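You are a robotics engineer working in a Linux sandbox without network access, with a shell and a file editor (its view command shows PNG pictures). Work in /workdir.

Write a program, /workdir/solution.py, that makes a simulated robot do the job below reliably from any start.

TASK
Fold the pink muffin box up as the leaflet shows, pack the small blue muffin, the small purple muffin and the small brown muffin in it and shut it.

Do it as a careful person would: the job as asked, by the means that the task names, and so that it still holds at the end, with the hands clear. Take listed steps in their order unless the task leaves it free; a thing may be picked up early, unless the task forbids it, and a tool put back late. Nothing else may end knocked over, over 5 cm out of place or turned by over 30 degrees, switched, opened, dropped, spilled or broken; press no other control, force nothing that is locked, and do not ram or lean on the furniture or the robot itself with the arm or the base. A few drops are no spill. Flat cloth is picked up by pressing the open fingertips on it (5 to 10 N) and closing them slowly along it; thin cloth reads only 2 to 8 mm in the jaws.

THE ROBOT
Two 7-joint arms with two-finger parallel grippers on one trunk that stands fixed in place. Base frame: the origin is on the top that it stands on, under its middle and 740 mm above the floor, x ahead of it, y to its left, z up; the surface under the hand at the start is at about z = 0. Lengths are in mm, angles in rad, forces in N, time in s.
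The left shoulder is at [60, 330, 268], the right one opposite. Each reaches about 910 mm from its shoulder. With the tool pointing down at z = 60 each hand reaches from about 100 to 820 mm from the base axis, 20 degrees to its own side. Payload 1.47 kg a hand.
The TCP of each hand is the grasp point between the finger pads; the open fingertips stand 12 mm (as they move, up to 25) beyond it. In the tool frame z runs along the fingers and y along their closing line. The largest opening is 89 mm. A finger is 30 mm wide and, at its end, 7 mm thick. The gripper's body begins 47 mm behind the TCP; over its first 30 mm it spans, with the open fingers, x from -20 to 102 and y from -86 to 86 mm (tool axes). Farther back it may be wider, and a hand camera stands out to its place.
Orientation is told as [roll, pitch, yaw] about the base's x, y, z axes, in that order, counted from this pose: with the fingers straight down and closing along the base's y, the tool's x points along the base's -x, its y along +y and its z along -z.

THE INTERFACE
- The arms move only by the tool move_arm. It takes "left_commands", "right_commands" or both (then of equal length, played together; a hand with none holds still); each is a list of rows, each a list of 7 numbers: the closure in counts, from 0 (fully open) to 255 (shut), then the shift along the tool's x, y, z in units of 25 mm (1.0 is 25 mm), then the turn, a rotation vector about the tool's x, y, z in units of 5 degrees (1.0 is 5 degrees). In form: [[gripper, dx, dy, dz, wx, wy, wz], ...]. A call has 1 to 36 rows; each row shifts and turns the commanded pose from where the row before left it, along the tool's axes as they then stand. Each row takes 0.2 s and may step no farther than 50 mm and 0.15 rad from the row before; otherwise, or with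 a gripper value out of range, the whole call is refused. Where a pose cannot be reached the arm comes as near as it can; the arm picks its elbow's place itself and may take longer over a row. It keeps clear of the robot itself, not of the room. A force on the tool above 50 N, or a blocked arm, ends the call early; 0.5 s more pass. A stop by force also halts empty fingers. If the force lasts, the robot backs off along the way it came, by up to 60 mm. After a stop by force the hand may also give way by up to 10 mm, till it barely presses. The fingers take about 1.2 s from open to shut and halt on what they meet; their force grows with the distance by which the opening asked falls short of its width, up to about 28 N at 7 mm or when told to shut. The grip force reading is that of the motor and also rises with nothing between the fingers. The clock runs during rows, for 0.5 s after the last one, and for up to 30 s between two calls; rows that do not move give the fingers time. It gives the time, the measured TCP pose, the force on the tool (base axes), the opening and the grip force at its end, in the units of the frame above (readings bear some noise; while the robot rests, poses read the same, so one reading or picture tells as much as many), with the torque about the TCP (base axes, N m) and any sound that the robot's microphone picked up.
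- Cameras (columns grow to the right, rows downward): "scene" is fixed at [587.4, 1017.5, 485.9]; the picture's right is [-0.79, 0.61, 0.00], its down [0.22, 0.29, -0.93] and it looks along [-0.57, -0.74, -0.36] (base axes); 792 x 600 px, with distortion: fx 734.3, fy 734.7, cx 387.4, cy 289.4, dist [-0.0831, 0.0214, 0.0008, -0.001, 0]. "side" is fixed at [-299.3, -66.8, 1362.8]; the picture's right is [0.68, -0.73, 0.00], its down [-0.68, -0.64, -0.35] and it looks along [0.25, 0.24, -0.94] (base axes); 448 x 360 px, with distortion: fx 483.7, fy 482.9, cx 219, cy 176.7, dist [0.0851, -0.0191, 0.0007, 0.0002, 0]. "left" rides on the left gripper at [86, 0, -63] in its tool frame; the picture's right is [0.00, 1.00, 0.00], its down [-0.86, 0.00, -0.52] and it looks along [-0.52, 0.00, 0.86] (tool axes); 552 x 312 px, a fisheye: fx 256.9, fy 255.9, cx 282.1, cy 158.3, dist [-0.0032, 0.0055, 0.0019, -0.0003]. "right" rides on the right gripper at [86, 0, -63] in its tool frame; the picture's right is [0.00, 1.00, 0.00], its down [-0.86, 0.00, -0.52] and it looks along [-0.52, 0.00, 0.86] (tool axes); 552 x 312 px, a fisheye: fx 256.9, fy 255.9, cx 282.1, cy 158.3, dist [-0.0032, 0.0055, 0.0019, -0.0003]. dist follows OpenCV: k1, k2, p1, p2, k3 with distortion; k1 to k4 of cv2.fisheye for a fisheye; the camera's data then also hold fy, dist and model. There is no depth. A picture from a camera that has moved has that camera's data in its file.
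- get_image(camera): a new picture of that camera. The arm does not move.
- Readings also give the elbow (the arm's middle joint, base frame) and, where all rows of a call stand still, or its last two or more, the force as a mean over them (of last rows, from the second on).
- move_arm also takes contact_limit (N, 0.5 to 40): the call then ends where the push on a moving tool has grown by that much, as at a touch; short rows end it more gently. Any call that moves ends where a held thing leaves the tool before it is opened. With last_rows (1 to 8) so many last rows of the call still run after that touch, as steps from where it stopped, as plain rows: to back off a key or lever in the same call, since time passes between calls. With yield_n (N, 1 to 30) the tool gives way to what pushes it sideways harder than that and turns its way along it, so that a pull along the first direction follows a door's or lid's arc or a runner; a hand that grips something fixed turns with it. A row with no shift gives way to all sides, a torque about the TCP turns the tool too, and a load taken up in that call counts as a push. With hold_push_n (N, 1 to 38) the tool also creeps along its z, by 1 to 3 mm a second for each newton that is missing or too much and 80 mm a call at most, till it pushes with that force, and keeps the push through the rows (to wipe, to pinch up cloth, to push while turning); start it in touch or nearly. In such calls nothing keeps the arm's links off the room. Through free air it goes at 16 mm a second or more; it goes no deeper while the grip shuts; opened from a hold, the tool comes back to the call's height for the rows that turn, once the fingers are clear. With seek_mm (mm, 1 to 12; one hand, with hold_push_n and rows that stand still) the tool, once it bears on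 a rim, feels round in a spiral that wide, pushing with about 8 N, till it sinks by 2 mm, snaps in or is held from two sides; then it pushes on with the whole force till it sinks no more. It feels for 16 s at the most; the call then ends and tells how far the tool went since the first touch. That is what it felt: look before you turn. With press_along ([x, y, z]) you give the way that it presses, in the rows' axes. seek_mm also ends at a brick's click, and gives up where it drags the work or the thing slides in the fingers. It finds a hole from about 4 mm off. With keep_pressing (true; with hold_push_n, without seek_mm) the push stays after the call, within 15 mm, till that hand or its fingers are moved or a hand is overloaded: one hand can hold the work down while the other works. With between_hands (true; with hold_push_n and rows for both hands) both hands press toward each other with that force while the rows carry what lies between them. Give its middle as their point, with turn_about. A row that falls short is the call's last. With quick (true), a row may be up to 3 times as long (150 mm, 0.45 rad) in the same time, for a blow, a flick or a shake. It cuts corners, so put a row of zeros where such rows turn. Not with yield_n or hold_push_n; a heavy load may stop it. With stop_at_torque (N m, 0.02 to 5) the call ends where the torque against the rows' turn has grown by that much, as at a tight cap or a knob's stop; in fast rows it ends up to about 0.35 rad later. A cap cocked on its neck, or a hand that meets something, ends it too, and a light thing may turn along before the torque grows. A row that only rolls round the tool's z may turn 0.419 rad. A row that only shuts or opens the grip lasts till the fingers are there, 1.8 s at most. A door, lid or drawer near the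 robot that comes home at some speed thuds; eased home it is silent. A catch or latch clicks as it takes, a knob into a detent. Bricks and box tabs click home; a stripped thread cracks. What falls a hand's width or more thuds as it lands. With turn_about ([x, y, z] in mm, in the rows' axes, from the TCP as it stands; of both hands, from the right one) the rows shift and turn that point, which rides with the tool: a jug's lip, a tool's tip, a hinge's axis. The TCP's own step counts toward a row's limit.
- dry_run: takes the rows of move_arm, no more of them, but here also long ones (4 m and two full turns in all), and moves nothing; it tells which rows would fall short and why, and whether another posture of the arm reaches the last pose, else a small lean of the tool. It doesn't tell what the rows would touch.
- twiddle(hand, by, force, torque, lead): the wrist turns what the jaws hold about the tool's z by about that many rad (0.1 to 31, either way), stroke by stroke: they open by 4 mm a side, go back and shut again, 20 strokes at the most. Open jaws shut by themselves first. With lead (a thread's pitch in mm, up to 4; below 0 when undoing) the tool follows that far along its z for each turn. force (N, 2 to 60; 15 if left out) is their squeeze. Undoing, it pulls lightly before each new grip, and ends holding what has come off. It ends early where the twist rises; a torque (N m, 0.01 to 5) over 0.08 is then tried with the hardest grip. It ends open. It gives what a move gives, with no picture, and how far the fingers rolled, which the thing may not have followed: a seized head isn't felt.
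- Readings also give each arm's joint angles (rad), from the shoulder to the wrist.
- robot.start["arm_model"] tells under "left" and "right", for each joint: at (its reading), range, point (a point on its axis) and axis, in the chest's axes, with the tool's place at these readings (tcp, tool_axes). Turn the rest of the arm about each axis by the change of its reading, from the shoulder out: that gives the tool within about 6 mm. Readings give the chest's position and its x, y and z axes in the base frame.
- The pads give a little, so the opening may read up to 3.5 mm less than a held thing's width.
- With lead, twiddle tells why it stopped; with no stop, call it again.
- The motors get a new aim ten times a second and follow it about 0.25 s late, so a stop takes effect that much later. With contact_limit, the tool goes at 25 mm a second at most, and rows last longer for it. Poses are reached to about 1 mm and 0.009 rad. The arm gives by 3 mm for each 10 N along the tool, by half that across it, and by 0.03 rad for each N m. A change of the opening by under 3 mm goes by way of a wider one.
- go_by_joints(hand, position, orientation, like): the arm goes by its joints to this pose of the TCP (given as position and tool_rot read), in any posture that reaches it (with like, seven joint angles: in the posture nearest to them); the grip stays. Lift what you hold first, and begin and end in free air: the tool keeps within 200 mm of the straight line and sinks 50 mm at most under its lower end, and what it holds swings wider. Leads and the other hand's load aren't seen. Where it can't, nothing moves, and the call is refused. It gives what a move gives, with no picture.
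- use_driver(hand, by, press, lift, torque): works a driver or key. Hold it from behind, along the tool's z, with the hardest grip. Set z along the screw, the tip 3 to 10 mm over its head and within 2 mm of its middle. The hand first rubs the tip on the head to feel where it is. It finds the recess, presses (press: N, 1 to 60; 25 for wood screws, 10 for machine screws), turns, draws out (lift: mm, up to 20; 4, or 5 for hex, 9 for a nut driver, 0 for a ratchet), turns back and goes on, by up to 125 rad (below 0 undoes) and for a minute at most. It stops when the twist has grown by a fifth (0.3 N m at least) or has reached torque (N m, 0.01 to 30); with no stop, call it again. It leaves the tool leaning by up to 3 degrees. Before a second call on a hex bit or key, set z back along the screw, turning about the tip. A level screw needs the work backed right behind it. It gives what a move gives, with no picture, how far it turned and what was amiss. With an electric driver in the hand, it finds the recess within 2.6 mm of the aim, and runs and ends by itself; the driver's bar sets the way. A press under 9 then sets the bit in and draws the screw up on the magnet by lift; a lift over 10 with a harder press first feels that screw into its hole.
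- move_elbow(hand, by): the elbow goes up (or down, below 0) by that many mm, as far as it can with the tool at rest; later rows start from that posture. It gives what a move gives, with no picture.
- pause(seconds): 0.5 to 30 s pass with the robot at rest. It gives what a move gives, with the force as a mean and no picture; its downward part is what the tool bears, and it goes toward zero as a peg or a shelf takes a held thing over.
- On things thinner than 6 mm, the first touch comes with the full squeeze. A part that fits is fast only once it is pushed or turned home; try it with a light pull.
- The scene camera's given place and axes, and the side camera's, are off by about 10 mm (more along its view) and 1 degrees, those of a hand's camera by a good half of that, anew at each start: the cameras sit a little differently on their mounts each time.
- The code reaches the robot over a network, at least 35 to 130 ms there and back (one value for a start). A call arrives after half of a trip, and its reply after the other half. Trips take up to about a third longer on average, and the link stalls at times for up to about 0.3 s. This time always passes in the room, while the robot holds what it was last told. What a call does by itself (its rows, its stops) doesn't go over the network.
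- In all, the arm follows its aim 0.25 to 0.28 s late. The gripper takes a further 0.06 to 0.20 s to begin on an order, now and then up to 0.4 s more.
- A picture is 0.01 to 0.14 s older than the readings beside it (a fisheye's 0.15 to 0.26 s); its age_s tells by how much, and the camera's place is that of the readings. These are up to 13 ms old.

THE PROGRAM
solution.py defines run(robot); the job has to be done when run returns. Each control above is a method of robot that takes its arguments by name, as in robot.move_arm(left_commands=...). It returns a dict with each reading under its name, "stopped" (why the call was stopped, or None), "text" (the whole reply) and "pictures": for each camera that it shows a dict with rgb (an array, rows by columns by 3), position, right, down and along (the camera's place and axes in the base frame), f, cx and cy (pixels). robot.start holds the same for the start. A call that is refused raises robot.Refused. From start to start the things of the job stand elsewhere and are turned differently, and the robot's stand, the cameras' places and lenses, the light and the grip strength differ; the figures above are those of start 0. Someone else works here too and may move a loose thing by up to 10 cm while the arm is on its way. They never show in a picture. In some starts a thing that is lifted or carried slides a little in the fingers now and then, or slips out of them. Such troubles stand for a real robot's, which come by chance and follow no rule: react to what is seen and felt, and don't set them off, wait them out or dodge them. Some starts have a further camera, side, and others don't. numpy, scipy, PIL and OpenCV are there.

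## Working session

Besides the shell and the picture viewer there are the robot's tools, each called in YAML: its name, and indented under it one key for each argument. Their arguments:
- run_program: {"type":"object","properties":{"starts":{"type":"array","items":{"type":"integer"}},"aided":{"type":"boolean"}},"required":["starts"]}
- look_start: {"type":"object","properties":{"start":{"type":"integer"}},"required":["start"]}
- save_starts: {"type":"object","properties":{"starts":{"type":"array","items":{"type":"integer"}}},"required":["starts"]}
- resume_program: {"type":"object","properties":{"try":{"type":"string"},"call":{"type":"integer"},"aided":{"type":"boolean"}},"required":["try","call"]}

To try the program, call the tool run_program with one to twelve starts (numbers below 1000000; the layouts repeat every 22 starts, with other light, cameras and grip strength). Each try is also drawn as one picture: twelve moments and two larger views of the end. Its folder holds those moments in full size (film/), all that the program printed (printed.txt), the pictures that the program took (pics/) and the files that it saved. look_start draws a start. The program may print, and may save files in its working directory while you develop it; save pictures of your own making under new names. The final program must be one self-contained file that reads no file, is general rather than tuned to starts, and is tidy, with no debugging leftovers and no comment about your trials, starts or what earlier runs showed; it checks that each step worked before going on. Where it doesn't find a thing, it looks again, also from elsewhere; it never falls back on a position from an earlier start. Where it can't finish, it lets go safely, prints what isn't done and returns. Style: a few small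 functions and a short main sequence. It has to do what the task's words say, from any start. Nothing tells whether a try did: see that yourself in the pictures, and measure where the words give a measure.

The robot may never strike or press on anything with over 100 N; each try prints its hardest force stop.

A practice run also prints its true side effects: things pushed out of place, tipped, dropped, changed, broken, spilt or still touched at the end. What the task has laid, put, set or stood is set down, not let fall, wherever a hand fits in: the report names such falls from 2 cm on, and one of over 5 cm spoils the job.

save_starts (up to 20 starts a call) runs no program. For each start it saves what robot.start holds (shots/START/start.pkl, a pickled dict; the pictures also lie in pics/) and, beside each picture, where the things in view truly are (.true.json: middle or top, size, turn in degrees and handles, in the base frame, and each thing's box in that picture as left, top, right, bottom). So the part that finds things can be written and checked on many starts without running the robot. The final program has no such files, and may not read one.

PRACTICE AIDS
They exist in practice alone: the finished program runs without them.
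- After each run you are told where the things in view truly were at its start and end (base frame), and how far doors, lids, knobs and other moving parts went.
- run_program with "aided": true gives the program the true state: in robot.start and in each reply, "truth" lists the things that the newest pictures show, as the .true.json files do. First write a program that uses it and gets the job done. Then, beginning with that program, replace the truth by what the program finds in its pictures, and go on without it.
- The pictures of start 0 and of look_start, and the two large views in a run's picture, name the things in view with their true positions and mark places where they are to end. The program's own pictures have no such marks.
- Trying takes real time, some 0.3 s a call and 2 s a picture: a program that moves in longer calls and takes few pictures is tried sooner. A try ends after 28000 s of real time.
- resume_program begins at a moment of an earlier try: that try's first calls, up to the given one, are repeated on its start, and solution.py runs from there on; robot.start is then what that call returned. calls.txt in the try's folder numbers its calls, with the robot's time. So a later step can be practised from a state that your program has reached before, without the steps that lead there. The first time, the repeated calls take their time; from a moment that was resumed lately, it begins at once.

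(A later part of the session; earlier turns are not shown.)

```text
truly, at the start (base frame, mm): pink muffin box middle [125.0, 153.0, 2.0], turned 168.0 degrees; small blue muffin middle [122.0, 599.0, 21.0], turned 52.0 degrees; pink muffin box inside top [125.0, 151.0, 3.0], turned 168.0 degrees; small purple muffin middle [196.0, 550.0, 21.0], turned 122.0 degrees; small brown muffin middle [260.0, 489.0, 21.0], turned -168.0 degrees; box leaflet middle [403.0, 149.0, 133.0], turned -101.0 degrees; pink muffin box left side middle [225.0, 131.0, 2.0], turned to -0.0 degrees (shut 90.0, open 0.0); pink muffin box left back ear middle [202.0, 27.0, 2.0], turned to 0.0 degrees (shut 90.0, open 0.0); pink muffin box left front ear middle [248.0, 236.0, 2.0], turned to -0.0 degrees (shut 90.0, open 0.0); pink muffin box left lid wing middle [169.0, -74.0, 2.0], turned to 0.0 degrees (shut 90.0, open 0.0); pink muffin box back wall middle [102.0, 48.0, 2.0], turned to -0.0 degrees (shut 90.0, open 0.0); folded blue t-shirt middle [292.0, 871.0, 31.0], turned -89.0 degrees; long platter middle [194.0, 547.0, 6.0], turned -128.0 degrees; pink muffin box front wall middle [148.0, 258.0, 2.0], turned to -0.0 degrees (shut 90.0, open 0.0); folded navy t-shirt middle [295.0, 875.0, 10.0], turned -91.0 degrees; pink muffin box wall top middle [155.0, 286.0, 2.0], turned to -0.0 degrees (shut 90.0, open 0.0)
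truly, at the end (base frame, mm): pink muffin box middle [334.0, -1.0, 2.0], turned -177.0 degrees; small blue muffin middle [122.0, 599.0, 21.0], turned 52.0 degrees; pink muffin box inside top [335.0, -3.0, 3.0], turned -177.0 degrees; small purple muffin middle [196.0, 550.0, 21.0], turned 122.0 degrees; small brown muffin middle [260.0, 489.0, 21.0], turned -168.0 degrees; pink muffin box left lid wing middle [436.0, -209.0, 2.0], turned to 0.2 degrees (shut 90.0, open 0.0); pink muffin box lid middle [344.0, -210.0, 2.0], turned to -0.1 degrees (shut 90.0, open 0.0); pink muffin box lid flap middle [349.0, -307.0, 2.0], turned to 0.0 degrees (shut 90.0, open 0.0); pink muffin box left side middle [412.0, 3.0, 27.0], turned to 88.3 degrees (shut 90.0, open 0.0); pink muffin box left back ear middle [387.0, -77.0, 28.0], turned to 90.1 degrees (shut 90.0, open 0.0); pink muffin box back wall middle [339.0, -108.0, 2.0], turned to 0.1 degrees (shut 90.0, open 0.0); pink muffin box inner wall middle [331.0, 84.0, 54.0], turned to 35.5 degrees (shut 90.0, open 0.0); pink muffin box right lid wing middle [253.0, -218.0, 2.0], turned to 0.0 degrees (shut 90.0, open 0.0); pink muffin box left front ear middle [379.0, 80.0, 28.0], turned to 88.5 degrees (shut 90.0, open 0.0); pink muffin box wall top middle [329.0, 110.0, 44.0], turned to 76.6 degrees (shut 90.0, open 0.0); pink muffin box right back ear middle [288.0, -82.0, 29.0], turned to 89.2 degrees (shut 90.0, open 0.0)
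truly, parts that move: pink muffin box left side turns from 90 (shut) to 0 (open) degrees: -0 at the start, -0 to 160 on the way, 88.3 at the end; pink muffin box left back ear turns from 90 (shut) to 0 (open) degrees: 0 at the start, -74.8 to 170.1 on the way, 90.1 at the end; pink muffin box left front ear turns from 90 (shut) to 0 (open) degrees: -0 at the start, -74.8 to 169.4 on the way, 88.5 at the end; pink muffin box left lid wing turns from 90 (shut) to 0 (open) degrees: 0 at the start, 0 to 0.2 on the way, 0.2 at the end; pink muffin box back wall turns from 90 (shut) to 0 (open) degrees: -0 at the start, -0.3 to 2.8 on the way, 0.1 at the end; pink muffin box front wall turns from 90 (shut) to 0 (open) degrees: -0 at the start, -0.1 to 90.1 on the way, 51.8 at the end; pink muffin box wall top turns from 90 (shut) to 0 (open) degrees: -0 at the start, -0.3 to 150.1 on the way, 76.6 at the end; pink muffin box inner wall turns from 90 (shut) to 0 (open) degrees: 0 at the start, 0 to 64.9 on the way, 35.5 at the end
Again: the inner wall did not go down
Again: the inner wall did not go down
Again: the inner wall did not go down
Again: the inner wall did not go down
Stopped: these creases do not stay folded: front wall, wall top, inner wall, far side, near side. Not done: fold front, fold lid flaps, raise back wall, pack muffins, shut lid, put leaflet back

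start 50: the program ran to its end; ended at 854 s after 442 calls; force stops 0; side effects: none; picture: runs/056_start50/film.png
truly, at the start (base frame, mm): pink muffin box middle [152.0, 137.0, 2.0], turned -164.0 degrees; small blue muffin middle [105.0, 538.0, 21.0], turned 73.0 degrees; pink muffin box inside top [152.0, 136.0, 3.0], turned -164.0 degrees; small purple muffin middle [191.0, 520.0, 21.0], turned 143.0 degrees; small brown muffin middle [273.0, 487.0, 21.0], turned -147.0 degrees; box leaflet middle [423.0, 119.0, 133.0], turned -77.0 degrees; pink muffin box left lid wing middle [297.0, -43.0, 2.0], turned to 0.0 degrees (shut 90.0, open 0.0); pink muffin box left back ear middle [279.0, 62.0, 2.0], turned to 0.0 degrees (shut 90.0, open 0.0); folded blue t-shirt middle [292.0, 871.0, 31.0], turned -89.0 degrees; long platter middle [190.0, 516.0, 6.0], turned -107.0 degrees; pink muffin box lid middle [208.0, -64.0, 2.0], turned to 0.0 degrees (shut 90.0, open 0.0); pink muffin box left side middle [250.0, 165.0, 2.0], turned to -0.0 degrees (shut 90.0, open 0.0); folded navy t-shirt middle [295.0, 875.0, 10.0], turned -91.0 degrees; pink muffin box lid flap middle [235.0, -158.0, 2.0], turned to 0.0 degrees (shut 90.0, open 0.0); pink muffin box back wall middle [181.0, 34.0, 2.0], turned to -0.0 degrees (shut 90.0, open 0.0)
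truly, at the end (base frame, mm): pink muffin box middle [192.0, 183.0, 2.0], turned -180.0 degrees; pink muffin box inside top [192.0, 182.0, 3.0], turned -180.0 degrees; box leaflet middle [434.0, 123.0, 133.0], turned -76.0 degrees; pink muffin box left back ear middle [240.0, 105.0, 27.0], turned to 89.5 degrees (shut 90.0, open 0.0); pink muffin box lid middle [192.0, 176.0, 51.0], turned to 93.8 degrees (shut 90.0, open 0.0); pink muffin box back wall middle [192.0, 101.0, 27.0], turned to 87.6 degrees (shut 90.0, open 0.0); pink muffin box left lid wing middle [264.0, 179.0, 31.0], turned to 90.8 degrees (shut 90.0, open 0.0); pink muffin box left side middle [268.0, 184.0, 27.0], turned to 89.9 degrees (shut 90.0, open 0.0); pink muffin box right back ear middle [144.0, 105.0, 27.0], turned to 89.6 degrees (shut 90.0, open 0.0); pink muffin box wall top middle [191.0, 262.0, 53.0], turned to 87.2 degrees (shut 90.0, open 0.0); pink muffin box right lid wing middle [120.0, 179.0, 31.0], turned to 91.1 degrees (shut 90.0, open 0.0); pink muffin box left front ear middle [239.0, 262.0, 27.0], turned to 89.6 degrees (shut 90.0, open 0.0); pink muffin box right side middle [115.0, 183.0, 27.0], turned to 89.5 degrees (shut 90.0, open 0.0); pink muffin box lid flap middle [192.0, 254.0, 28.0], turned to 85.9 degrees (shut 90.0, open 0.0); pink muffin box inner wall middle [192.0, 258.0, 28.0], turned to 92.0 degrees (shut 90.0, open 0.0); pink muffin box front wall middle [191.0, 265.0, 27.0], turned to 89.4 degrees (shut 90.0, open 0.0)
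truly, parts that move: pink muffin box left lid wing turns from 90 (shut) to 0 (open) degrees: 0 at the start, 0 to 171.8 on the way, 90.8 at the end; pink muffin box left back ear turns from 90 (shut) to 0 (open) degrees: 0 at the start, -74.5 to 171.1 on the way, 89.5 at the end; pink muffin box lid turns from 90 (shut) to 0 (open) degrees: 0 at the start, -0.6 to 93.9 on the way, 93.8 at the end; pink muffin box left side turns from 90 (shut) to 0 (open) degrees: -0 at the start, -0 to 159.9 on the way, 89.9 at the end; pink muffin box lid flap turns from 90 (shut) to 0 (open) degrees: 0 at the start, 0 to 128 on the way, 85.9 at the end; pink muffin box back wall turns from 90 (shut) to 0 (open) degrees: -0 at the start, -2.5 to 90.5 on the way, 87.6 at the end; pink muffin box left front ear turns from 90 (shut) to 0 (open) degrees: -0 at the start, -74.5 to 170.4 on the way, 89.6 at the end; pink muffin box inner wall turns from 90 (shut) to 0 (open) degrees: 0 at the start, 0 to 154.4 on the way, 92 at the end
The box is folded, packed and shut.

start 52: the program ran to its end; ended at 571 s after 305 calls; force stops 0; side effects: none; picture: runs/056_start52/film.png
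truly, at the start (base frame, mm): pink muffin box middle [129.0, -174.0, 2.0], turned -179.0 degrees; small blue muffin middle [192.0, 174.0, 21.0], turned 109.0 degrees; pink muffin box inside top [129.0, -176.0, 3.0], turned -179.0 degrees; small purple muffin middle [273.0, 210.0, 21.0], turned 179.0 degrees; small brown muffin middle [359.0, 231.0, 21.0], turned -111.0 degrees; box leaflet middle [419.0, -168.0, 133.0], turned -85.0 degrees; pink muffin box left front ear middle [230.0, -65.0, 2.0], turned to -0.0 degrees (shut 90.0, open 0.0); pink muffin box left side middle [232.0, -173.0, 2.0], turned to -0.0 degrees (shut 90.0, open 0.0); folded blue t-shirt middle [292.0, 571.0, 31.0], turned -89.0 degrees; folded navy t-shirt middle [295.0, 575.0, 10.0], turned -91.0 degrees; pink muffin box front wall middle [128.0, -67.0, 2.0], turned to -0.0 degrees (shut 90.0, open 0.0); pink muffin box wall top middle [127.0, -38.0, 2.0], turned to -0.0 degrees (shut 90.0, open 0.0); pink muffin box inner wall middle [127.0, -10.0, 2.0], turned to 0.0 degrees (shut 90.0, open 0.0); long platter middle [274.0, 206.0, 6.0], turned -71.0 degrees; pink muffin box left back ear middle [233.0, -280.0, 2.0], turned to 0.0 degrees (shut 90.0, open 0.0)
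truly, at the end (base frame, mm): pink muffin box middle [335.0, -127.0, 2.0], turned -178.0 degrees; small blue muffin middle [192.0, 174.0, 21.0], turned 109.0 degrees; pink muffin box inside top [335.0, -129.0, 3.0], turned -178.0 degrees; small purple muffin middle [273.0, 210.0, 21.0], turned 179.0 degrees; small brown muffin middle [359.0, 231.0, 21.0], turned -111.0 degrees; pink muffin box lid flap middle [348.0, -433.0, 2.0], turned to 0.1 degrees (shut 90.0, open 0.0); pink muffin box left lid wing middle [435.0, -336.0, 2.0], turned to 0.2 degrees (shut 90.0, open 0.0); pink muffin box lid middle [344.0, -336.0, 2.0], turned to -0.0 degrees (shut 90.0, open 0.0); pink muffin box left side middle [412.0, -124.0, 27.0], turned to 88.6 degrees (shut 90.0, open 0.0); pink muffin box inner wall middle [331.0, -42.0, 54.0], turned to 35.9 degrees (shut 90.0, open 0.0); pink muffin box left back ear middle [387.0, -203.0, 28.0], turned to 90.1 degrees (shut 90.0, open 0.0); pink muffin box left front ear middle [379.0, -46.0, 28.0], turned to 88.8 degrees (shut 90.0, open 0.0); box leaflet middle [604.0, -175.0, 133.0], turned -90.0 degrees; pink muffin box wall top middle [330.0, -16.0, 44.0], turned to 75.8 degrees (shut 90.0, open 0.0); pink muffin box right lid wing middle [252.0, -343.0, 2.0], turned to 0.1 degrees (shut 90.0, open 0.0); pink muffin box front wall middle [331.0, -30.0, 22.0], turned to 51.6 degrees (shut 90.0, open 0.0)
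truly, parts that move: pink muffin box left front ear turns from 90 (shut) to 0 (open) degrees: -0 at the start, -72.5 to 169.8 on the way, 88.8 at the end; pink muffin box left side turns from 90 (shut) to 0 (open) degrees: -0 at the start, -0 to 159.3 on the way, 88.6 at the end; pink muffin box front wall turns from 90 (shut) to 0 (open) degrees: -0 at the start, -0.1 to 88.8 on the way, 51.6 at the end; pink muffin box wall top turns from 90 (shut) to 0 (open) degrees: -0 at the start, -0.3 to 147.9 on the way, 75.8 at the end; pink muffin box inner wall turns from 90 (shut) to 0 (open) degrees: 0 at the start, 0 to 65.1 on the way, 35.9 at the end; pink muffin box left back ear turns from 90 (shut) to 0 (open) degrees: 0 at the start, -72.5 to 170.1 on the way, 90.1 at the end; pink muffin box right front ear turns from 90 (shut) to 0 (open) degrees: -0 at the start, -74.7 to 169.4 on the way, 88 at the end; pink muffin box left lid wing turns from 90 (shut) to 0 (open) degrees: 0 at the start, 0 to 0.2 on the way, 0.2 at the end
Again: the inner wall did not go down
Again: the inner wall did not go down
Again: the inner wall did not go down
Again: the inner wall did not go down
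Stopped: these creases do not stay folded: front wall, wall top, inner wall, far side, near side. Not done: fold front, fold lid flaps, raise back wall, pack muffins, shut lid, put leaflet back

start 32: the program ran to its end; ended at 913 s after 470 calls; force stops 0; side effects: none; picture: runs/056_start32/film.png
truly, at the start (base frame, mm): pink muffin box middle [123.0, 125.0, 2.0], turned 180.0 degrees; small blue muffin middle [216.0, 472.0, 21.0], turned -133.0 degrees; pink muffin box inside top [123.0, 123.0, 3.0], turned 180.0 degrees; small purple muffin middle [147.0, 526.0, 21.0], turned -63.0 degrees; small brown muffin middle [88.0, 593.0, 21.0], turned 7.0 degrees; box leaflet middle [384.0, 133.0, 133.0], turned -92.0 degrees; pink muffin box left back ear middle [225.0, 18.0, 2.0], turned to 0.0 degrees (shut 90.0, open 0.0); pink muffin box left side middle [225.0, 125.0, 2.0], turned to -0.0 degrees (shut 90.0, open 0.0); pink muffin box left lid wing middle [215.0, -88.0, 2.0], turned to 0.0 degrees (shut 90.0, open 0.0); pink muffin box left front ear middle [225.0, 232.0, 2.0], turned to -0.0 degrees (shut 90.0, open 0.0); long platter middle [150.0, 529.0, 6.0], turned 47.0 degrees; folded blue t-shirt middle [292.0, 871.0, 31.0], turned -89.0 degrees; folded navy t-shirt middle [295.0, 875.0, 10.0], turned -91.0 degrees; pink muffin box back wall middle [123.0, 18.0, 2.0], turned to -0.0 degrees (shut 90.0, open 0.0); pink muffin box lid middle [123.0, -84.0, 2.0], turned to 0.0 degrees (shut 90.0, open 0.0)
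truly, at the end (base frame, mm): pink muffin box middle [185.0, 190.0, 2.0], turned 179.0 degrees; pink muffin box inside top [185.0, 188.0, 3.0], turned 179.0 degrees; box leaflet middle [387.0, 132.0, 133.0], turned -92.0 degrees; pink muffin box left back ear middle [232.0, 111.0, 27.0], turned to 89.5 degrees (shut 90.0, open 0.0); pink muffin box lid middle [185.0, 183.0, 51.0], turned to 93.7 degrees (shut 90.0, open 0.0); pink muffin box left lid wing middle [256.0, 184.0, 31.0], turned to 91.4 degrees (shut 90.0, open 0.0); pink muffin box left side middle [261.0, 189.0, 27.0], turned to 89.8 degrees (shut 90.0, open 0.0); pink muffin box back wall middle [184.0, 107.0, 27.0], turned to 87.6 degrees (shut 90.0, open 0.0); pink muffin box right back ear middle [135.0, 112.0, 27.0], turned to 89.6 degrees (shut 90.0, open 0.0); pink muffin box wall top middle [186.0, 268.0, 53.0], turned to 86.6 degrees (shut 90.0, open 0.0); pink muffin box left front ear middle [233.0, 267.0, 27.0], turned to 89.6 degrees (shut 90.0, open 0.0); pink muffin box right lid wing middle [112.0, 186.0, 31.0], turned to 89.0 degrees (shut 90.0, open 0.0); pink muffin box lid flap middle [186.0, 260.0, 28.0], turned to 86.1 degrees (shut 90.0, open 0.0); pink muffin box inner wall middle [186.0, 264.0, 28.0], turned to 92.6 degrees (shut 90.0, open 0.0); pink muffin box right side middle [108.0, 191.0, 27.0], turned to 89.5 degrees (shut 90.0, open 0.0); pink muffin box front wall middle [186.0, 271.0, 27.0], turned to 89.4 degrees (shut 90.0, open 0.0)
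truly, parts that move: pink muffin box left back ear turns from 90 (shut) to 0 (open) degrees: 0 at the start, -75.9 to 170.5 on the way, 89.5 at the end; pink muffin box left side turns from 90 (shut) to 0 (open) degrees: -0 at the start, -0 to 160.3 on the way, 89.8 at the end; pink muffin box left lid wing turns from 90 (shut) to 0 (open) degrees: 0 at the start, 0 to 172 on the way, 91.4 at the end; pink muffin box left front ear turns from 90 (shut) to 0 (open) degrees: -0 at the start, -75.9 to 169.3 on the way, 89.6 at the end; pink muffin box back wall turns from 90 (shut) to 0 (open) degrees: -0 at the start, -2.1 to 90.5 on the way, 87.6 at the end; pink muffin box lid turns from 90 (shut) to 0 (open) degrees: 0 at the start, -0.6 to 93.8 on the way, 93.7 at the end; pink muffin box inner wall turns from 90 (shut) to 0 (open) degrees: 0 at the start, 0 to 152.5 on the way, 92.6 at the end; pink muffin box wall top turns from 90 (shut) to 0 (open) degrees: -0 at the start, -0.3 to 89.7 on the way, 86.6 at the end
The box is folded, packed and shut.

start 33: the program ran to its end; ended at 844 s after 448 calls; force stops 0; side effects: none; picture: runs/056_start33/film.png
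truly, at the start (base frame, mm): pink muffin box middle [169.0, 107.0, 2.0], turned -174.0 degrees; small blue muffin middle [245.0, 535.0, 21.0], turned -98.0 degrees; pink muffin box inside top [169.0, 105.0, 3.0], turned -174.0 degrees; small purple muffin middle [157.0, 540.0, 21.0], turned -28.0 degrees; small brown muffin middle [71.0, 560.0, 21.0], turned 42.0 degrees; box leaflet middle [428.0, 69.0, 133.0], turned -81.0 degrees; pink muffin box left back ear middle [282.0, 12.0, 2.0], turned to 0.0 degrees (shut 90.0, open 0.0); long platter middle [158.0, 544.0, 6.0], turned 82.0 degrees; pink muffin box left side middle [270.0, 118.0, 2.0], turned to -0.0 degrees (shut 90.0, open 0.0); pink muffin box left lid wing middle [284.0, -94.0, 2.0], turned to 0.0 degrees (shut 90.0, open 0.0); folded blue t-shirt middle [292.0, 871.0, 31.0], turned -89.0 degrees; folded navy t-shirt middle [295.0, 875.0, 10.0], turned -91.0 degrees; pink muffin box back wall middle [181.0, 0.0, 2.0], turned to -0.0 degrees (shut 90.0, open 0.0); pink muffin box left front ear middle [258.0, 225.0, 2.0], turned to -0.0 degrees (shut 90.0, open 0.0); pink muffin box lid middle [192.0, -101.0, 2.0], turned to 0.0 degrees (shut 90.0, open 0.0); pink muffin box lid flap middle [203.0, -198.0, 2.0], turned to 0.0 degrees (shut 90.0, open 0.0)
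truly, at the end (base frame, mm): pink muffin box middle [210.0, 193.0, 2.0], turned 179.0 degrees; small blue muffin middle [214.0, 162.0, 20.0], turned 124.0 degrees; pink muffin box inside top [210.0, 191.0, 3.0], turned 179.0 degrees; small purple muffin middle [181.0, 217.0, 20.0], turned -95.0 degrees; small brown muffin middle [240.0, 214.0, 20.0], turned -45.0 degrees; box leaflet middle [436.0, 78.0, 133.0], turned -80.0 degrees; pink muffin box left back ear middle [257.0, 114.0, 27.0], turned to 89.5 degrees (shut 90.0, open 0.0); pink muffin box back wall middle [209.0, 110.0, 27.0], turned to 87.6 degrees (shut 90.0, open 0.0); pink muffin box lid middle [210.0, 186.0, 51.0], turned to 93.4 degrees (shut 90.0, open 0.0); pink muffin box left lid wing middle [281.0, 188.0, 32.0], turned to 91.0 degrees (shut 90.0, open 0.0); pink muffin box right back ear middle [161.0, 115.0, 27.0], turned to 89.6 degrees (shut 90.0, open 0.0); pink muffin box left side middle [286.0, 192.0, 27.0], turned to 89.7 degrees (shut 90.0, open 0.0); pink muffin box right lid wing middle [138.0, 189.0, 32.0], turned to 91.4 degrees (shut 90.0, open 0.0); pink muffin box wall top middle [210.0, 271.0, 53.0], turned to 86.6 degrees (shut 90.0, open 0.0); pink muffin box right side middle [133.0, 194.0, 27.0], turned to 89.4 degrees (shut 90.0, open 0.0); pink muffin box left front ear middle [258.0, 271.0, 27.0], turned to 89.6 degrees (shut 90.0, open 0.0)
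truly, parts that move: pink muffin box left back ear turns from 90 (shut) to 0 (open) degrees: 0 at the start, -73.5 to 170 on the way, 89.5 at the end; pink muffin box left side turns from 90 (shut) to 0 (open) degrees: -0 at the start, -0 to 159.6 on the way, 89.7 at the end; pink muffin box left lid wing turns from 90 (shut) to 0 (open) degrees: 0 at the start, 0 to 172 on the way, 91 at the end; pink muffin box back wall turns from 90 (shut) to 0 (open) degrees: -0 at the start, -1.7 to 90.5 on the way, 87.6 at the end; pink muffin box left front ear turns from 90 (shut) to 0 (open) degrees: -0 at the start, -73.6 to 170 on the way, 89.6 at the end; pink muffin box lid turns from 90 (shut) to 0 (open) degrees: 0 at the start, -0.6 to 93.4 on the way, 93.4 at the end; pink muffin box lid flap turns from 90 (shut) to 0 (open) degrees: 0 at the start, 0 to 131.2 on the way, 86.4 at the end; pink muffin box inner wall turns from 90 (shut) to 0 (open) degrees: 0 at the start, 0 to 151 on the way, 92.5 at the end
The box is folded, packed and shut.

start 36: the program ran to its end; ended at 870 s after 461 calls; force stops 0; side effects: none; picture: runs/056_start36/film.png
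truly, at the start (base frame, mm): pink muffin box middle [159.0, 117.0, 2.0], turned 171.0 degrees; small blue muffin middle [58.0, 506.0, 21.0], turned 119.0 degrees; pink muffin box inside top [159.0, 116.0, 3.0], turned 171.0 degrees; small purple muffin middle [131.0, 556.0, 21.0], turned -171.0 degrees; small brown muffin middle [212.0, 592.0, 21.0], turned -101.0 degrees; box leaflet middle [429.0, 196.0, 133.0], turned -91.0 degrees; long platter middle [133.0, 553.0, 6.0], turned -61.0 degrees; folded blue t-shirt middle [292.0, 871.0, 31.0], turned -89.0 degrees; folded navy t-shirt middle [295.0, 875.0, 10.0], turned -91.0 degrees; pink muffin box left back ear middle [242.0, -5.0, 2.0], turned to 0.0 degrees (shut 90.0, open 0.0); pink muffin box left side middle [260.0, 101.0, 2.0], turned to -0.0 degrees (shut 90.0, open 0.0); pink muffin box left front ear middle [277.0, 207.0, 2.0], turned to -0.0 degrees (shut 90.0, open 0.0); pink muffin box left lid wing middle [215.0, -107.0, 2.0], turned to 0.0 degrees (shut 90.0, open 0.0)
truly, at the end (base frame, mm): pink muffin box middle [242.0, 205.0, 2.0], turned -180.0 degrees; pink muffin box inside top [242.0, 203.0, 3.0], turned -180.0 degrees; pink muffin box lid middle [242.0, 197.0, 52.0], turned to 93.0 degrees (shut 90.0, open 0.0); box leaflet middle [435.0, 200.0, 133.0], turned -90.0 degrees; pink muffin box left back ear middle [291.0, 126.0, 27.0], turned to 89.4 degrees (shut 90.0, open 0.0); pink muffin box left lid wing middle [314.0, 201.0, 32.0], turned to 90.1 degrees (shut 90.0, open 0.0); pink muffin box back wall middle [243.0, 122.0, 27.0], turned to 87.5 degrees (shut 90.0, open 0.0); pink muffin box left side middle [319.0, 205.0, 27.0], turned to 89.7 degrees (shut 90.0, open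 0.0); pink muffin box wall top middle [242.0, 283.0, 53.0], turned to 86.6 degrees (shut 90.0, open 0.0); pink muffin box right back ear middle [194.0, 126.0, 27.0], turned to 89.5 degrees (shut 90.0, open 0.0); pink muffin box right lid wing middle [170.0, 200.0, 32.0], turned to 89.0 degrees (shut 90.0, open 0.0); pink muffin box lid flap middle [242.0, 275.0, 30.0], turned to 86.7 degrees (shut 90.0, open 0.0); pink muffin box right side middle [165.0, 204.0, 27.0], turned to 89.4 degrees (shut 90.0, open 0.0); pink muffin box left front ear middle [289.0, 283.0, 27.0], turned to 89.6 degrees (shut 90.0, open 0.0); pink muffin box inner wall middle [242.0, 279.0, 28.0], turned to 92.6 degrees (shut 90.0, open 0.0); pink muffin box front wall middle [242.0, 286.0, 27.0], turned to 89.4 degrees (shut 90.0, open 0.0)
truly, parts that move: pink muffin box left back ear turns from 90 (shut) to 0 (open) degrees: 0 at the start, -74.2 to 169.1 on the way, 89.4 at the end; pink muffin box left side turns from 90 (shut) to 0 (open) degrees: -0 at the start, -0 to 159.9 on the way, 89.7 at the end; pink muffin box left front ear turns from 90 (shut) to 0 (open) degrees: -0 at the start, -74.2 to 169.9 on the way, 89.6 at the end; pink muffin box left lid wing turns from 90 (shut) to 0 (open) degrees: 0 at the start, 0 to 169.9 on the way, 90.1 at the end; pink muffin box inner wall turns from 90 (shut) to 0 (open) degrees: 0 at the start, 0 to 154.2 on the way, 92.6 at the end; pink muffin box wall top turns from 90 (shut) to 0 (open) degrees: -0 at the start, -0.3 to 89.7 on the way, 86.6 at the end; pink muffin box front wall turns from 90 (shut) to 0 (open) degrees: -0 at the start, -0.2 to 90.6 on the way, 89.4 at the end; pink muffin box back wall turns from 90 (shut) to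 0 (open) degrees: -0 at the start, -1.8 to 90.5 on the way, 87.5 at the end
The box is folded, packed and shut.

start 39: the program ran to its end; ended at 886 s after 450 calls; force stops 0; side effects: none; picture: runs/056_start39/film.png
truly, at the start (base frame, mm): pink muffin box middle [132.0, 124.0, 2.0], turned 174.0 degrees; small blue muffin middle [258.0, 522.0, 21.0], turned -86.0 degrees; pink muffin box inside top [132.0, 122.0, 3.0], turned 174.0 degrees; small purple muffin middle [171.0, 508.0, 21.0], turned -16.0 degrees; small brown muffin middle [83.0, 509.0, 21.0], turned 54.0 degrees; box leaflet middle [386.0, 157.0, 133.0], turned -89.0 degrees; pink muffin box left back ear middle [221.0, 7.0, 2.0], turned to 0.0 degrees (shut 90.0, open 0.0); pink muffin box left side middle [233.0, 113.0, 2.0], turned to -0.0 degrees (shut 90.0, open 0.0); pink muffin box left lid wing middle [200.0, -97.0, 2.0], turned to 0.0 degrees (shut 90.0, open 0.0); pink muffin box left front ear middle [245.0, 220.0, 2.0], turned to -0.0 degrees (shut 90.0, open 0.0); folded blue t-shirt middle [292.0, 871.0, 31.0], turned -89.0 degrees; pink muffin box back wall middle [120.0, 17.0, 2.0], turned to -0.0 degrees (shut 90.0, open 0.0); long platter middle [171.0, 512.0, 6.0], turned 94.0 degrees; folded navy t-shirt middle [295.0, 875.0, 10.0], turned -91.0 degrees; pink muffin box lid middle [109.0, -84.0, 2.0], turned to 0.0 degrees (shut 90.0, open 0.0); pink muffin box front wall middle [144.0, 231.0, 2.0], turned to -0.0 degrees (shut 90.0, open 0.0)
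truly, at the end (base frame, mm): pink muffin box middle [197.0, 193.0, 2.0], turned 179.0 degrees; pink muffin box inside top [197.0, 192.0, 3.0], turned 179.0 degrees; box leaflet middle [394.0, 156.0, 133.0], turned -89.0 degrees; pink muffin box lid middle [197.0, 186.0, 50.0], turned to 94.0 degrees (shut 90.0, open 0.0); pink muffin box left back ear middle [244.0, 114.0, 27.0], turned to 89.5 degrees (shut 90.0, open 0.0); pink muffin box left lid wing middle [269.0, 188.0, 31.0], turned to 90.9 degrees (shut 90.0, open 0.0); pink muffin box left side middle [273.0, 192.0, 27.0], turned to 89.8 degrees (shut 90.0, open 0.0); pink muffin box back wall middle [196.0, 111.0, 27.0], turned to 87.6 degrees (shut 90.0, open 0.0); pink muffin box right back ear middle [148.0, 116.0, 27.0], turned to 89.6 degrees (shut 90.0, open 0.0); pink muffin box wall top middle [198.0, 272.0, 53.0], turned to 85.7 degrees (shut 90.0, open 0.0); pink muffin box left front ear middle [245.0, 271.0, 27.0], turned to 89.6 degrees (shut 90.0, open 0.0); pink muffin box right lid wing middle [124.0, 190.0, 31.0], turned to 88.2 degrees (shut 90.0, open 0.0); pink muffin box lid flap middle [198.0, 264.0, 27.0], turned to 85.7 degrees (shut 90.0, open 0.0); pink muffin box inner wall middle [198.0, 268.0, 28.0], turned to 93.5 degrees (shut 90.0, open 0.0); pink muffin box right side middle [120.0, 194.0, 27.0], turned to 89.6 degrees (shut 90.0, open 0.0); pink muffin box front wall middle [198.0, 275.0, 27.0], turned to 89.5 degrees (shut 90.0, open 0.0)
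truly, parts that move: pink muffin box left back ear turns from 90 (shut) to 0 (open) degrees: 0 at the start, -75.1 to 169.3 on the way, 89.5 at the end; pink muffin box left side turns from 90 (shut) to 0 (open) degrees: -0 at the start, -0 to 160.1 on the way, 89.8 at the end; pink muffin box left lid wing turns from 90 (shut) to 0 (open) degrees: 0 at the start, 0 to 170.5 on the way, 90.9 at the end; pink muffin box left front ear turns from 90 (shut) to 0 (open) degrees: -0 at the start, -75.1 to 170.6 on the way, 89.6 at the end; pink muffin box back wall turns from 90 (shut) to 0 (open) degrees: -0 at the start, -1.6 to 90.5 on the way, 87.6 at the end; pink muffin box lid turns from 90 (shut) to 0 (open) degrees: 0 at the start, -0.7 to 94.1 on the way, 94 at the end; pink muffin box front wall turns from 90 (shut) to 0 (open) degrees: -0 at the start, -0.1 to 90.5 on the way, 89.5 at the end; pink muffin box inner wall turns from 90 (shut) to 0 (open) degrees: 0 at the start, 0 to 154.3 on the way, 93.5 at the end
The box is folded, packed and shut.

start 40: the program ran to its end; ended at 883 s after 464 calls; force stops 0; side effects: none; picture: runs/056_start40/film.png
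truly, at the start (base frame, mm): pink muffin box middle [134.0, 132.0, 2.0], turned 175.0 degrees; small blue muffin middle [105.0, 541.0, 21.0], turned 77.0 degrees; pink muffin box inside top [134.0, 130.0, 3.0], turned 175.0 degrees; small purple muffin middle [193.0, 529.0, 21.0], turned 147.0 degrees; small brown muffin middle [277.0, 502.0, 21.0], turned -143.0 degrees; box leaflet middle [385.0, 162.0, 133.0], turned -89.0 degrees; pink muffin box left back ear middle [226.0, 17.0, 2.0], turned to 0.0 degrees (shut 90.0, open 0.0); pink muffin box left side middle [236.0, 123.0, 2.0], turned to -0.0 degrees (shut 90.0, open 0.0); folded blue t-shirt middle [292.0, 871.0, 31.0], turned -89.0 degrees; long platter middle [192.0, 525.0, 6.0], turned -103.0 degrees; folded navy t-shirt middle [295.0, 875.0, 10.0], turned -91.0 degrees; pink muffin box left lid wing middle [207.0, -88.0, 2.0], turned to 0.0 degrees (shut 90.0, open 0.0); pink muffin box left front ear middle [245.0, 230.0, 2.0], turned to -0.0 degrees (shut 90.0, open 0.0); pink muffin box back wall middle [124.0, 25.0, 2.0], turned to -0.0 degrees (shut 90.0, open 0.0); pink muffin box lid middle [115.0, -76.0, 2.0], turned to 0.0 degrees (shut 90.0, open 0.0); pink muffin box front wall middle [143.0, 239.0, 2.0], turned to -0.0 degrees (shut 90.0, open 0.0)
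truly, at the end (base frame, mm): pink muffin box middle [195.0, 194.0, 2.0], turned 179.0 degrees; pink muffin box inside top [195.0, 193.0, 3.0], turned 179.0 degrees; small brown muffin middle [196.0, 166.0, 20.0], turned 88.0 degrees; box leaflet middle [396.0, 169.0, 133.0], turned -88.0 degrees; pink muffin box lid middle [195.0, 187.0, 51.0], turned to 93.7 degrees (shut 90.0, open 0.0); pink muffin box left back ear middle [242.0, 115.0, 27.0], turned to 89.5 degrees (shut 90.0, open 0.0); pink muffin box left lid wing middle [267.0, 189.0, 31.0], turned to 92.4 degrees (shut 90.0, open 0.0); pink muffin box left side middle [272.0, 193.0, 27.0], turned to 89.9 degrees (shut 90.0, open 0.0); pink muffin box back wall middle [194.0, 112.0, 27.0], turned to 87.6 degrees (shut 90.0, open 0.0); pink muffin box wall top middle [197.0, 273.0, 53.0], turned to 86.3 degrees (shut 90.0, open 0.0); pink muffin box left front ear middle [244.0, 272.0, 27.0], turned to 89.6 degrees (shut 90.0, open 0.0); pink muffin box lid flap middle [196.0, 265.0, 28.0], turned to 86.1 degrees (shut 90.0, open 0.0); pink muffin box right lid wing middle [124.0, 191.0, 31.0], turned to 92.1 degrees (shut 90.0, open 0.0); pink muffin box inner wall middle [197.0, 269.0, 28.0], turned to 92.9 degrees (shut 90.0, open 0.0); pink muffin box front wall middle [197.0, 276.0, 27.0], turned to 89.5 degrees (shut 90.0, open 0.0); pink muffin box right side middle [119.0, 195.0, 27.0], turned to 89.5 degrees (shut 90.0, open 0.0)
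truly, parts that move: pink muffin box left back ear turns from 90 (shut) to 0 (open) degrees: 0 at the start, -74.4 to 169.6 on the way, 89.5 at the end; pink muffin box left side turns from 90 (shut) to 0 (open) degrees: -0 at the start, -0 to 160 on the way, 89.9 at the end; pink muffin box left lid wing turns from 90 (shut) to 0 (open) degrees: 0 at the start, 0 to 172 on the way, 92.4 at the end; pink muffin box left front ear turns from 90 (shut) to 0 (open) degrees: -0 at the start, -74.4 to 171.4 on the way, 89.6 at the end; pink muffin box back wall turns from 90 (shut) to 0 (open) degrees: -0 at the start, -2 to 90.5 on the way, 87.6 at the end; pink muffin box lid turns from 90 (shut) to 0 (open) degrees: 0 at the start, -0.6 to 93.7 on the way, 93.7 at the end; pink muffin box front wall turns from 90 (shut) to 0 (open) degrees: -0 at the start, -0.2 to 90.6 on the way, 89.5 at the end; pink muffin box inner wall turns from 90 (shut) to 0 (open) degrees: 0 at the start, -0.6 to 154.5 on the way, 92.9 at the end
The box is folded, packed and shut.

start 41: the program ran to its end; ended at 874 s after 461 calls; force stops 0; side effects: none; picture: runs/056_start41/film.png
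truly, at the start (base frame, mm): pink muffin box middle [150.0, 98.0, 2.0], turned 177.0 degrees; small blue muffin middle [251.0, 609.0, 21.0], turned -54.0 degrees; pink muffin box inside top [150.0, 96.0, 3.0], turned 177.0 degrees; small purple muffin middle [185.0, 550.0, 21.0], turned 16.0 degrees; small brown muffin middle [109.0, 505.0, 21.0], turned 86.0 degrees; box leaflet middle [418.0, 137.0, 133.0], turned -85.0 degrees; pink muffin box left side middle [252.0, 92.0, 2.0], turned to -0.0 degrees (shut 90.0, open 0.0); pink muffin box left back ear middle [246.0, -14.0, 2.0], turned to 0.0 degrees (shut 90.0, open 0.0); long platter middle [183.0, 554.0, 6.0], turned 126.0 degrees; pink muffin box left front ear middle [258.0, 200.0, 2.0], turned to -0.0 degrees (shut 90.0, open 0.0); folded blue t-shirt middle [292.0, 871.0, 31.0], turned -89.0 degrees; pink muffin box left lid wing middle [230.0, -119.0, 2.0], turned to 0.0 degrees (shut 90.0, open 0.0); pink muffin box back wall middle [144.0, -9.0, 2.0], turned to -0.0 degrees (shut 90.0, open 0.0); folded navy t-shirt middle [295.0, 875.0, 10.0], turned -91.0 degrees; pink muffin box front wall middle [156.0, 205.0, 2.0], turned to -0.0 degrees (shut 90.0, open 0.0); pink muffin box lid middle [139.0, -111.0, 2.0], turned to 0.0 degrees (shut 90.0, open 0.0)
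truly, at the end (base frame, mm): pink muffin box middle [212.0, 192.0, 2.0], turned 180.0 degrees; small blue muffin middle [213.0, 163.0, 20.0], turned 165.0 degrees; pink muffin box inside top [212.0, 190.0, 3.0], turned 180.0 degrees; box leaflet middle [423.0, 136.0, 133.0], turned -84.0 degrees; pink muffin box lid middle [212.0, 185.0, 51.0], turned to 93.4 degrees (shut 90.0, open 0.0); pink muffin box left back ear middle [260.0, 113.0, 27.0], turned to 89.5 degrees (shut 90.0, open 0.0); pink muffin box back wall middle [212.0, 109.0, 27.0], turned to 87.6 degrees (shut 90.0, open 0.0); pink muffin box left lid wing middle [284.0, 187.0, 31.0], turned to 90.5 degrees (shut 90.0, open 0.0); pink muffin box left side middle [289.0, 191.0, 27.0], turned to 89.7 degrees (shut 90.0, open 0.0); pink muffin box wall top middle [213.0, 270.0, 53.0], turned to 86.5 degrees (shut 90.0, open 0.0); pink muffin box right lid wing middle [141.0, 188.0, 31.0], turned to 92.6 degrees (shut 90.0, open 0.0); pink muffin box left front ear middle [260.0, 270.0, 27.0], turned to 89.6 degrees (shut 90.0, open 0.0); pink muffin box right side middle [135.0, 192.0, 27.0], turned to 89.5 degrees (shut 90.0, open 0.0); pink muffin box lid flap middle [213.0, 262.0, 29.0], turned to 86.3 degrees (shut 90.0, open 0.0); pink muffin box inner wall middle [213.0, 267.0, 28.0], turned to 92.6 degrees (shut 90.0, open 0.0); pink muffin box front wall middle [213.0, 274.0, 27.0], turned to 89.4 degrees (shut 90.0, open 0.0)
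truly, parts that move: pink muffin box left side turns from 90 (shut) to 0 (open) degrees: -0 at the start, -0 to 160.2 on the way, 89.7 at the end; pink muffin box left back ear turns from 90 (shut) to 0 (open) degrees: 0 at the start, -75.1 to 170.5 on the way, 89.5 at the end; pink muffin box left front ear turns from 90 (shut) to 0 (open) degrees: -0 at the start, -75.2 to 169.1 on the way, 89.6 at the end; pink muffin box left lid wing turns from 90 (shut) to 0 (open) degrees: 0 at the start, 0 to 170.5 on the way, 90.5 at the end; pink muffin box back wall turns from 90 (shut) to 0 (open) degrees: -0 at the start, -1.6 to 90.5 on the way, 87.6 at the end; pink muffin box front wall turns from 90 (shut) to 0 (open) degrees: -0 at the start, -0.1 to 90.6 on the way, 89.4 at the end; pink muffin box lid turns from 90 (shut) to 0 (open) degrees: 0 at the start, -0.7 to 93.5 on the way, 93.4 at the end; pink muffin box inner wall turns from 90 (shut) to 0 (open) degrees: 0 at the start, 0 to 153 on the way, 92.6 at the end
The box is folded, packed and shut.
```

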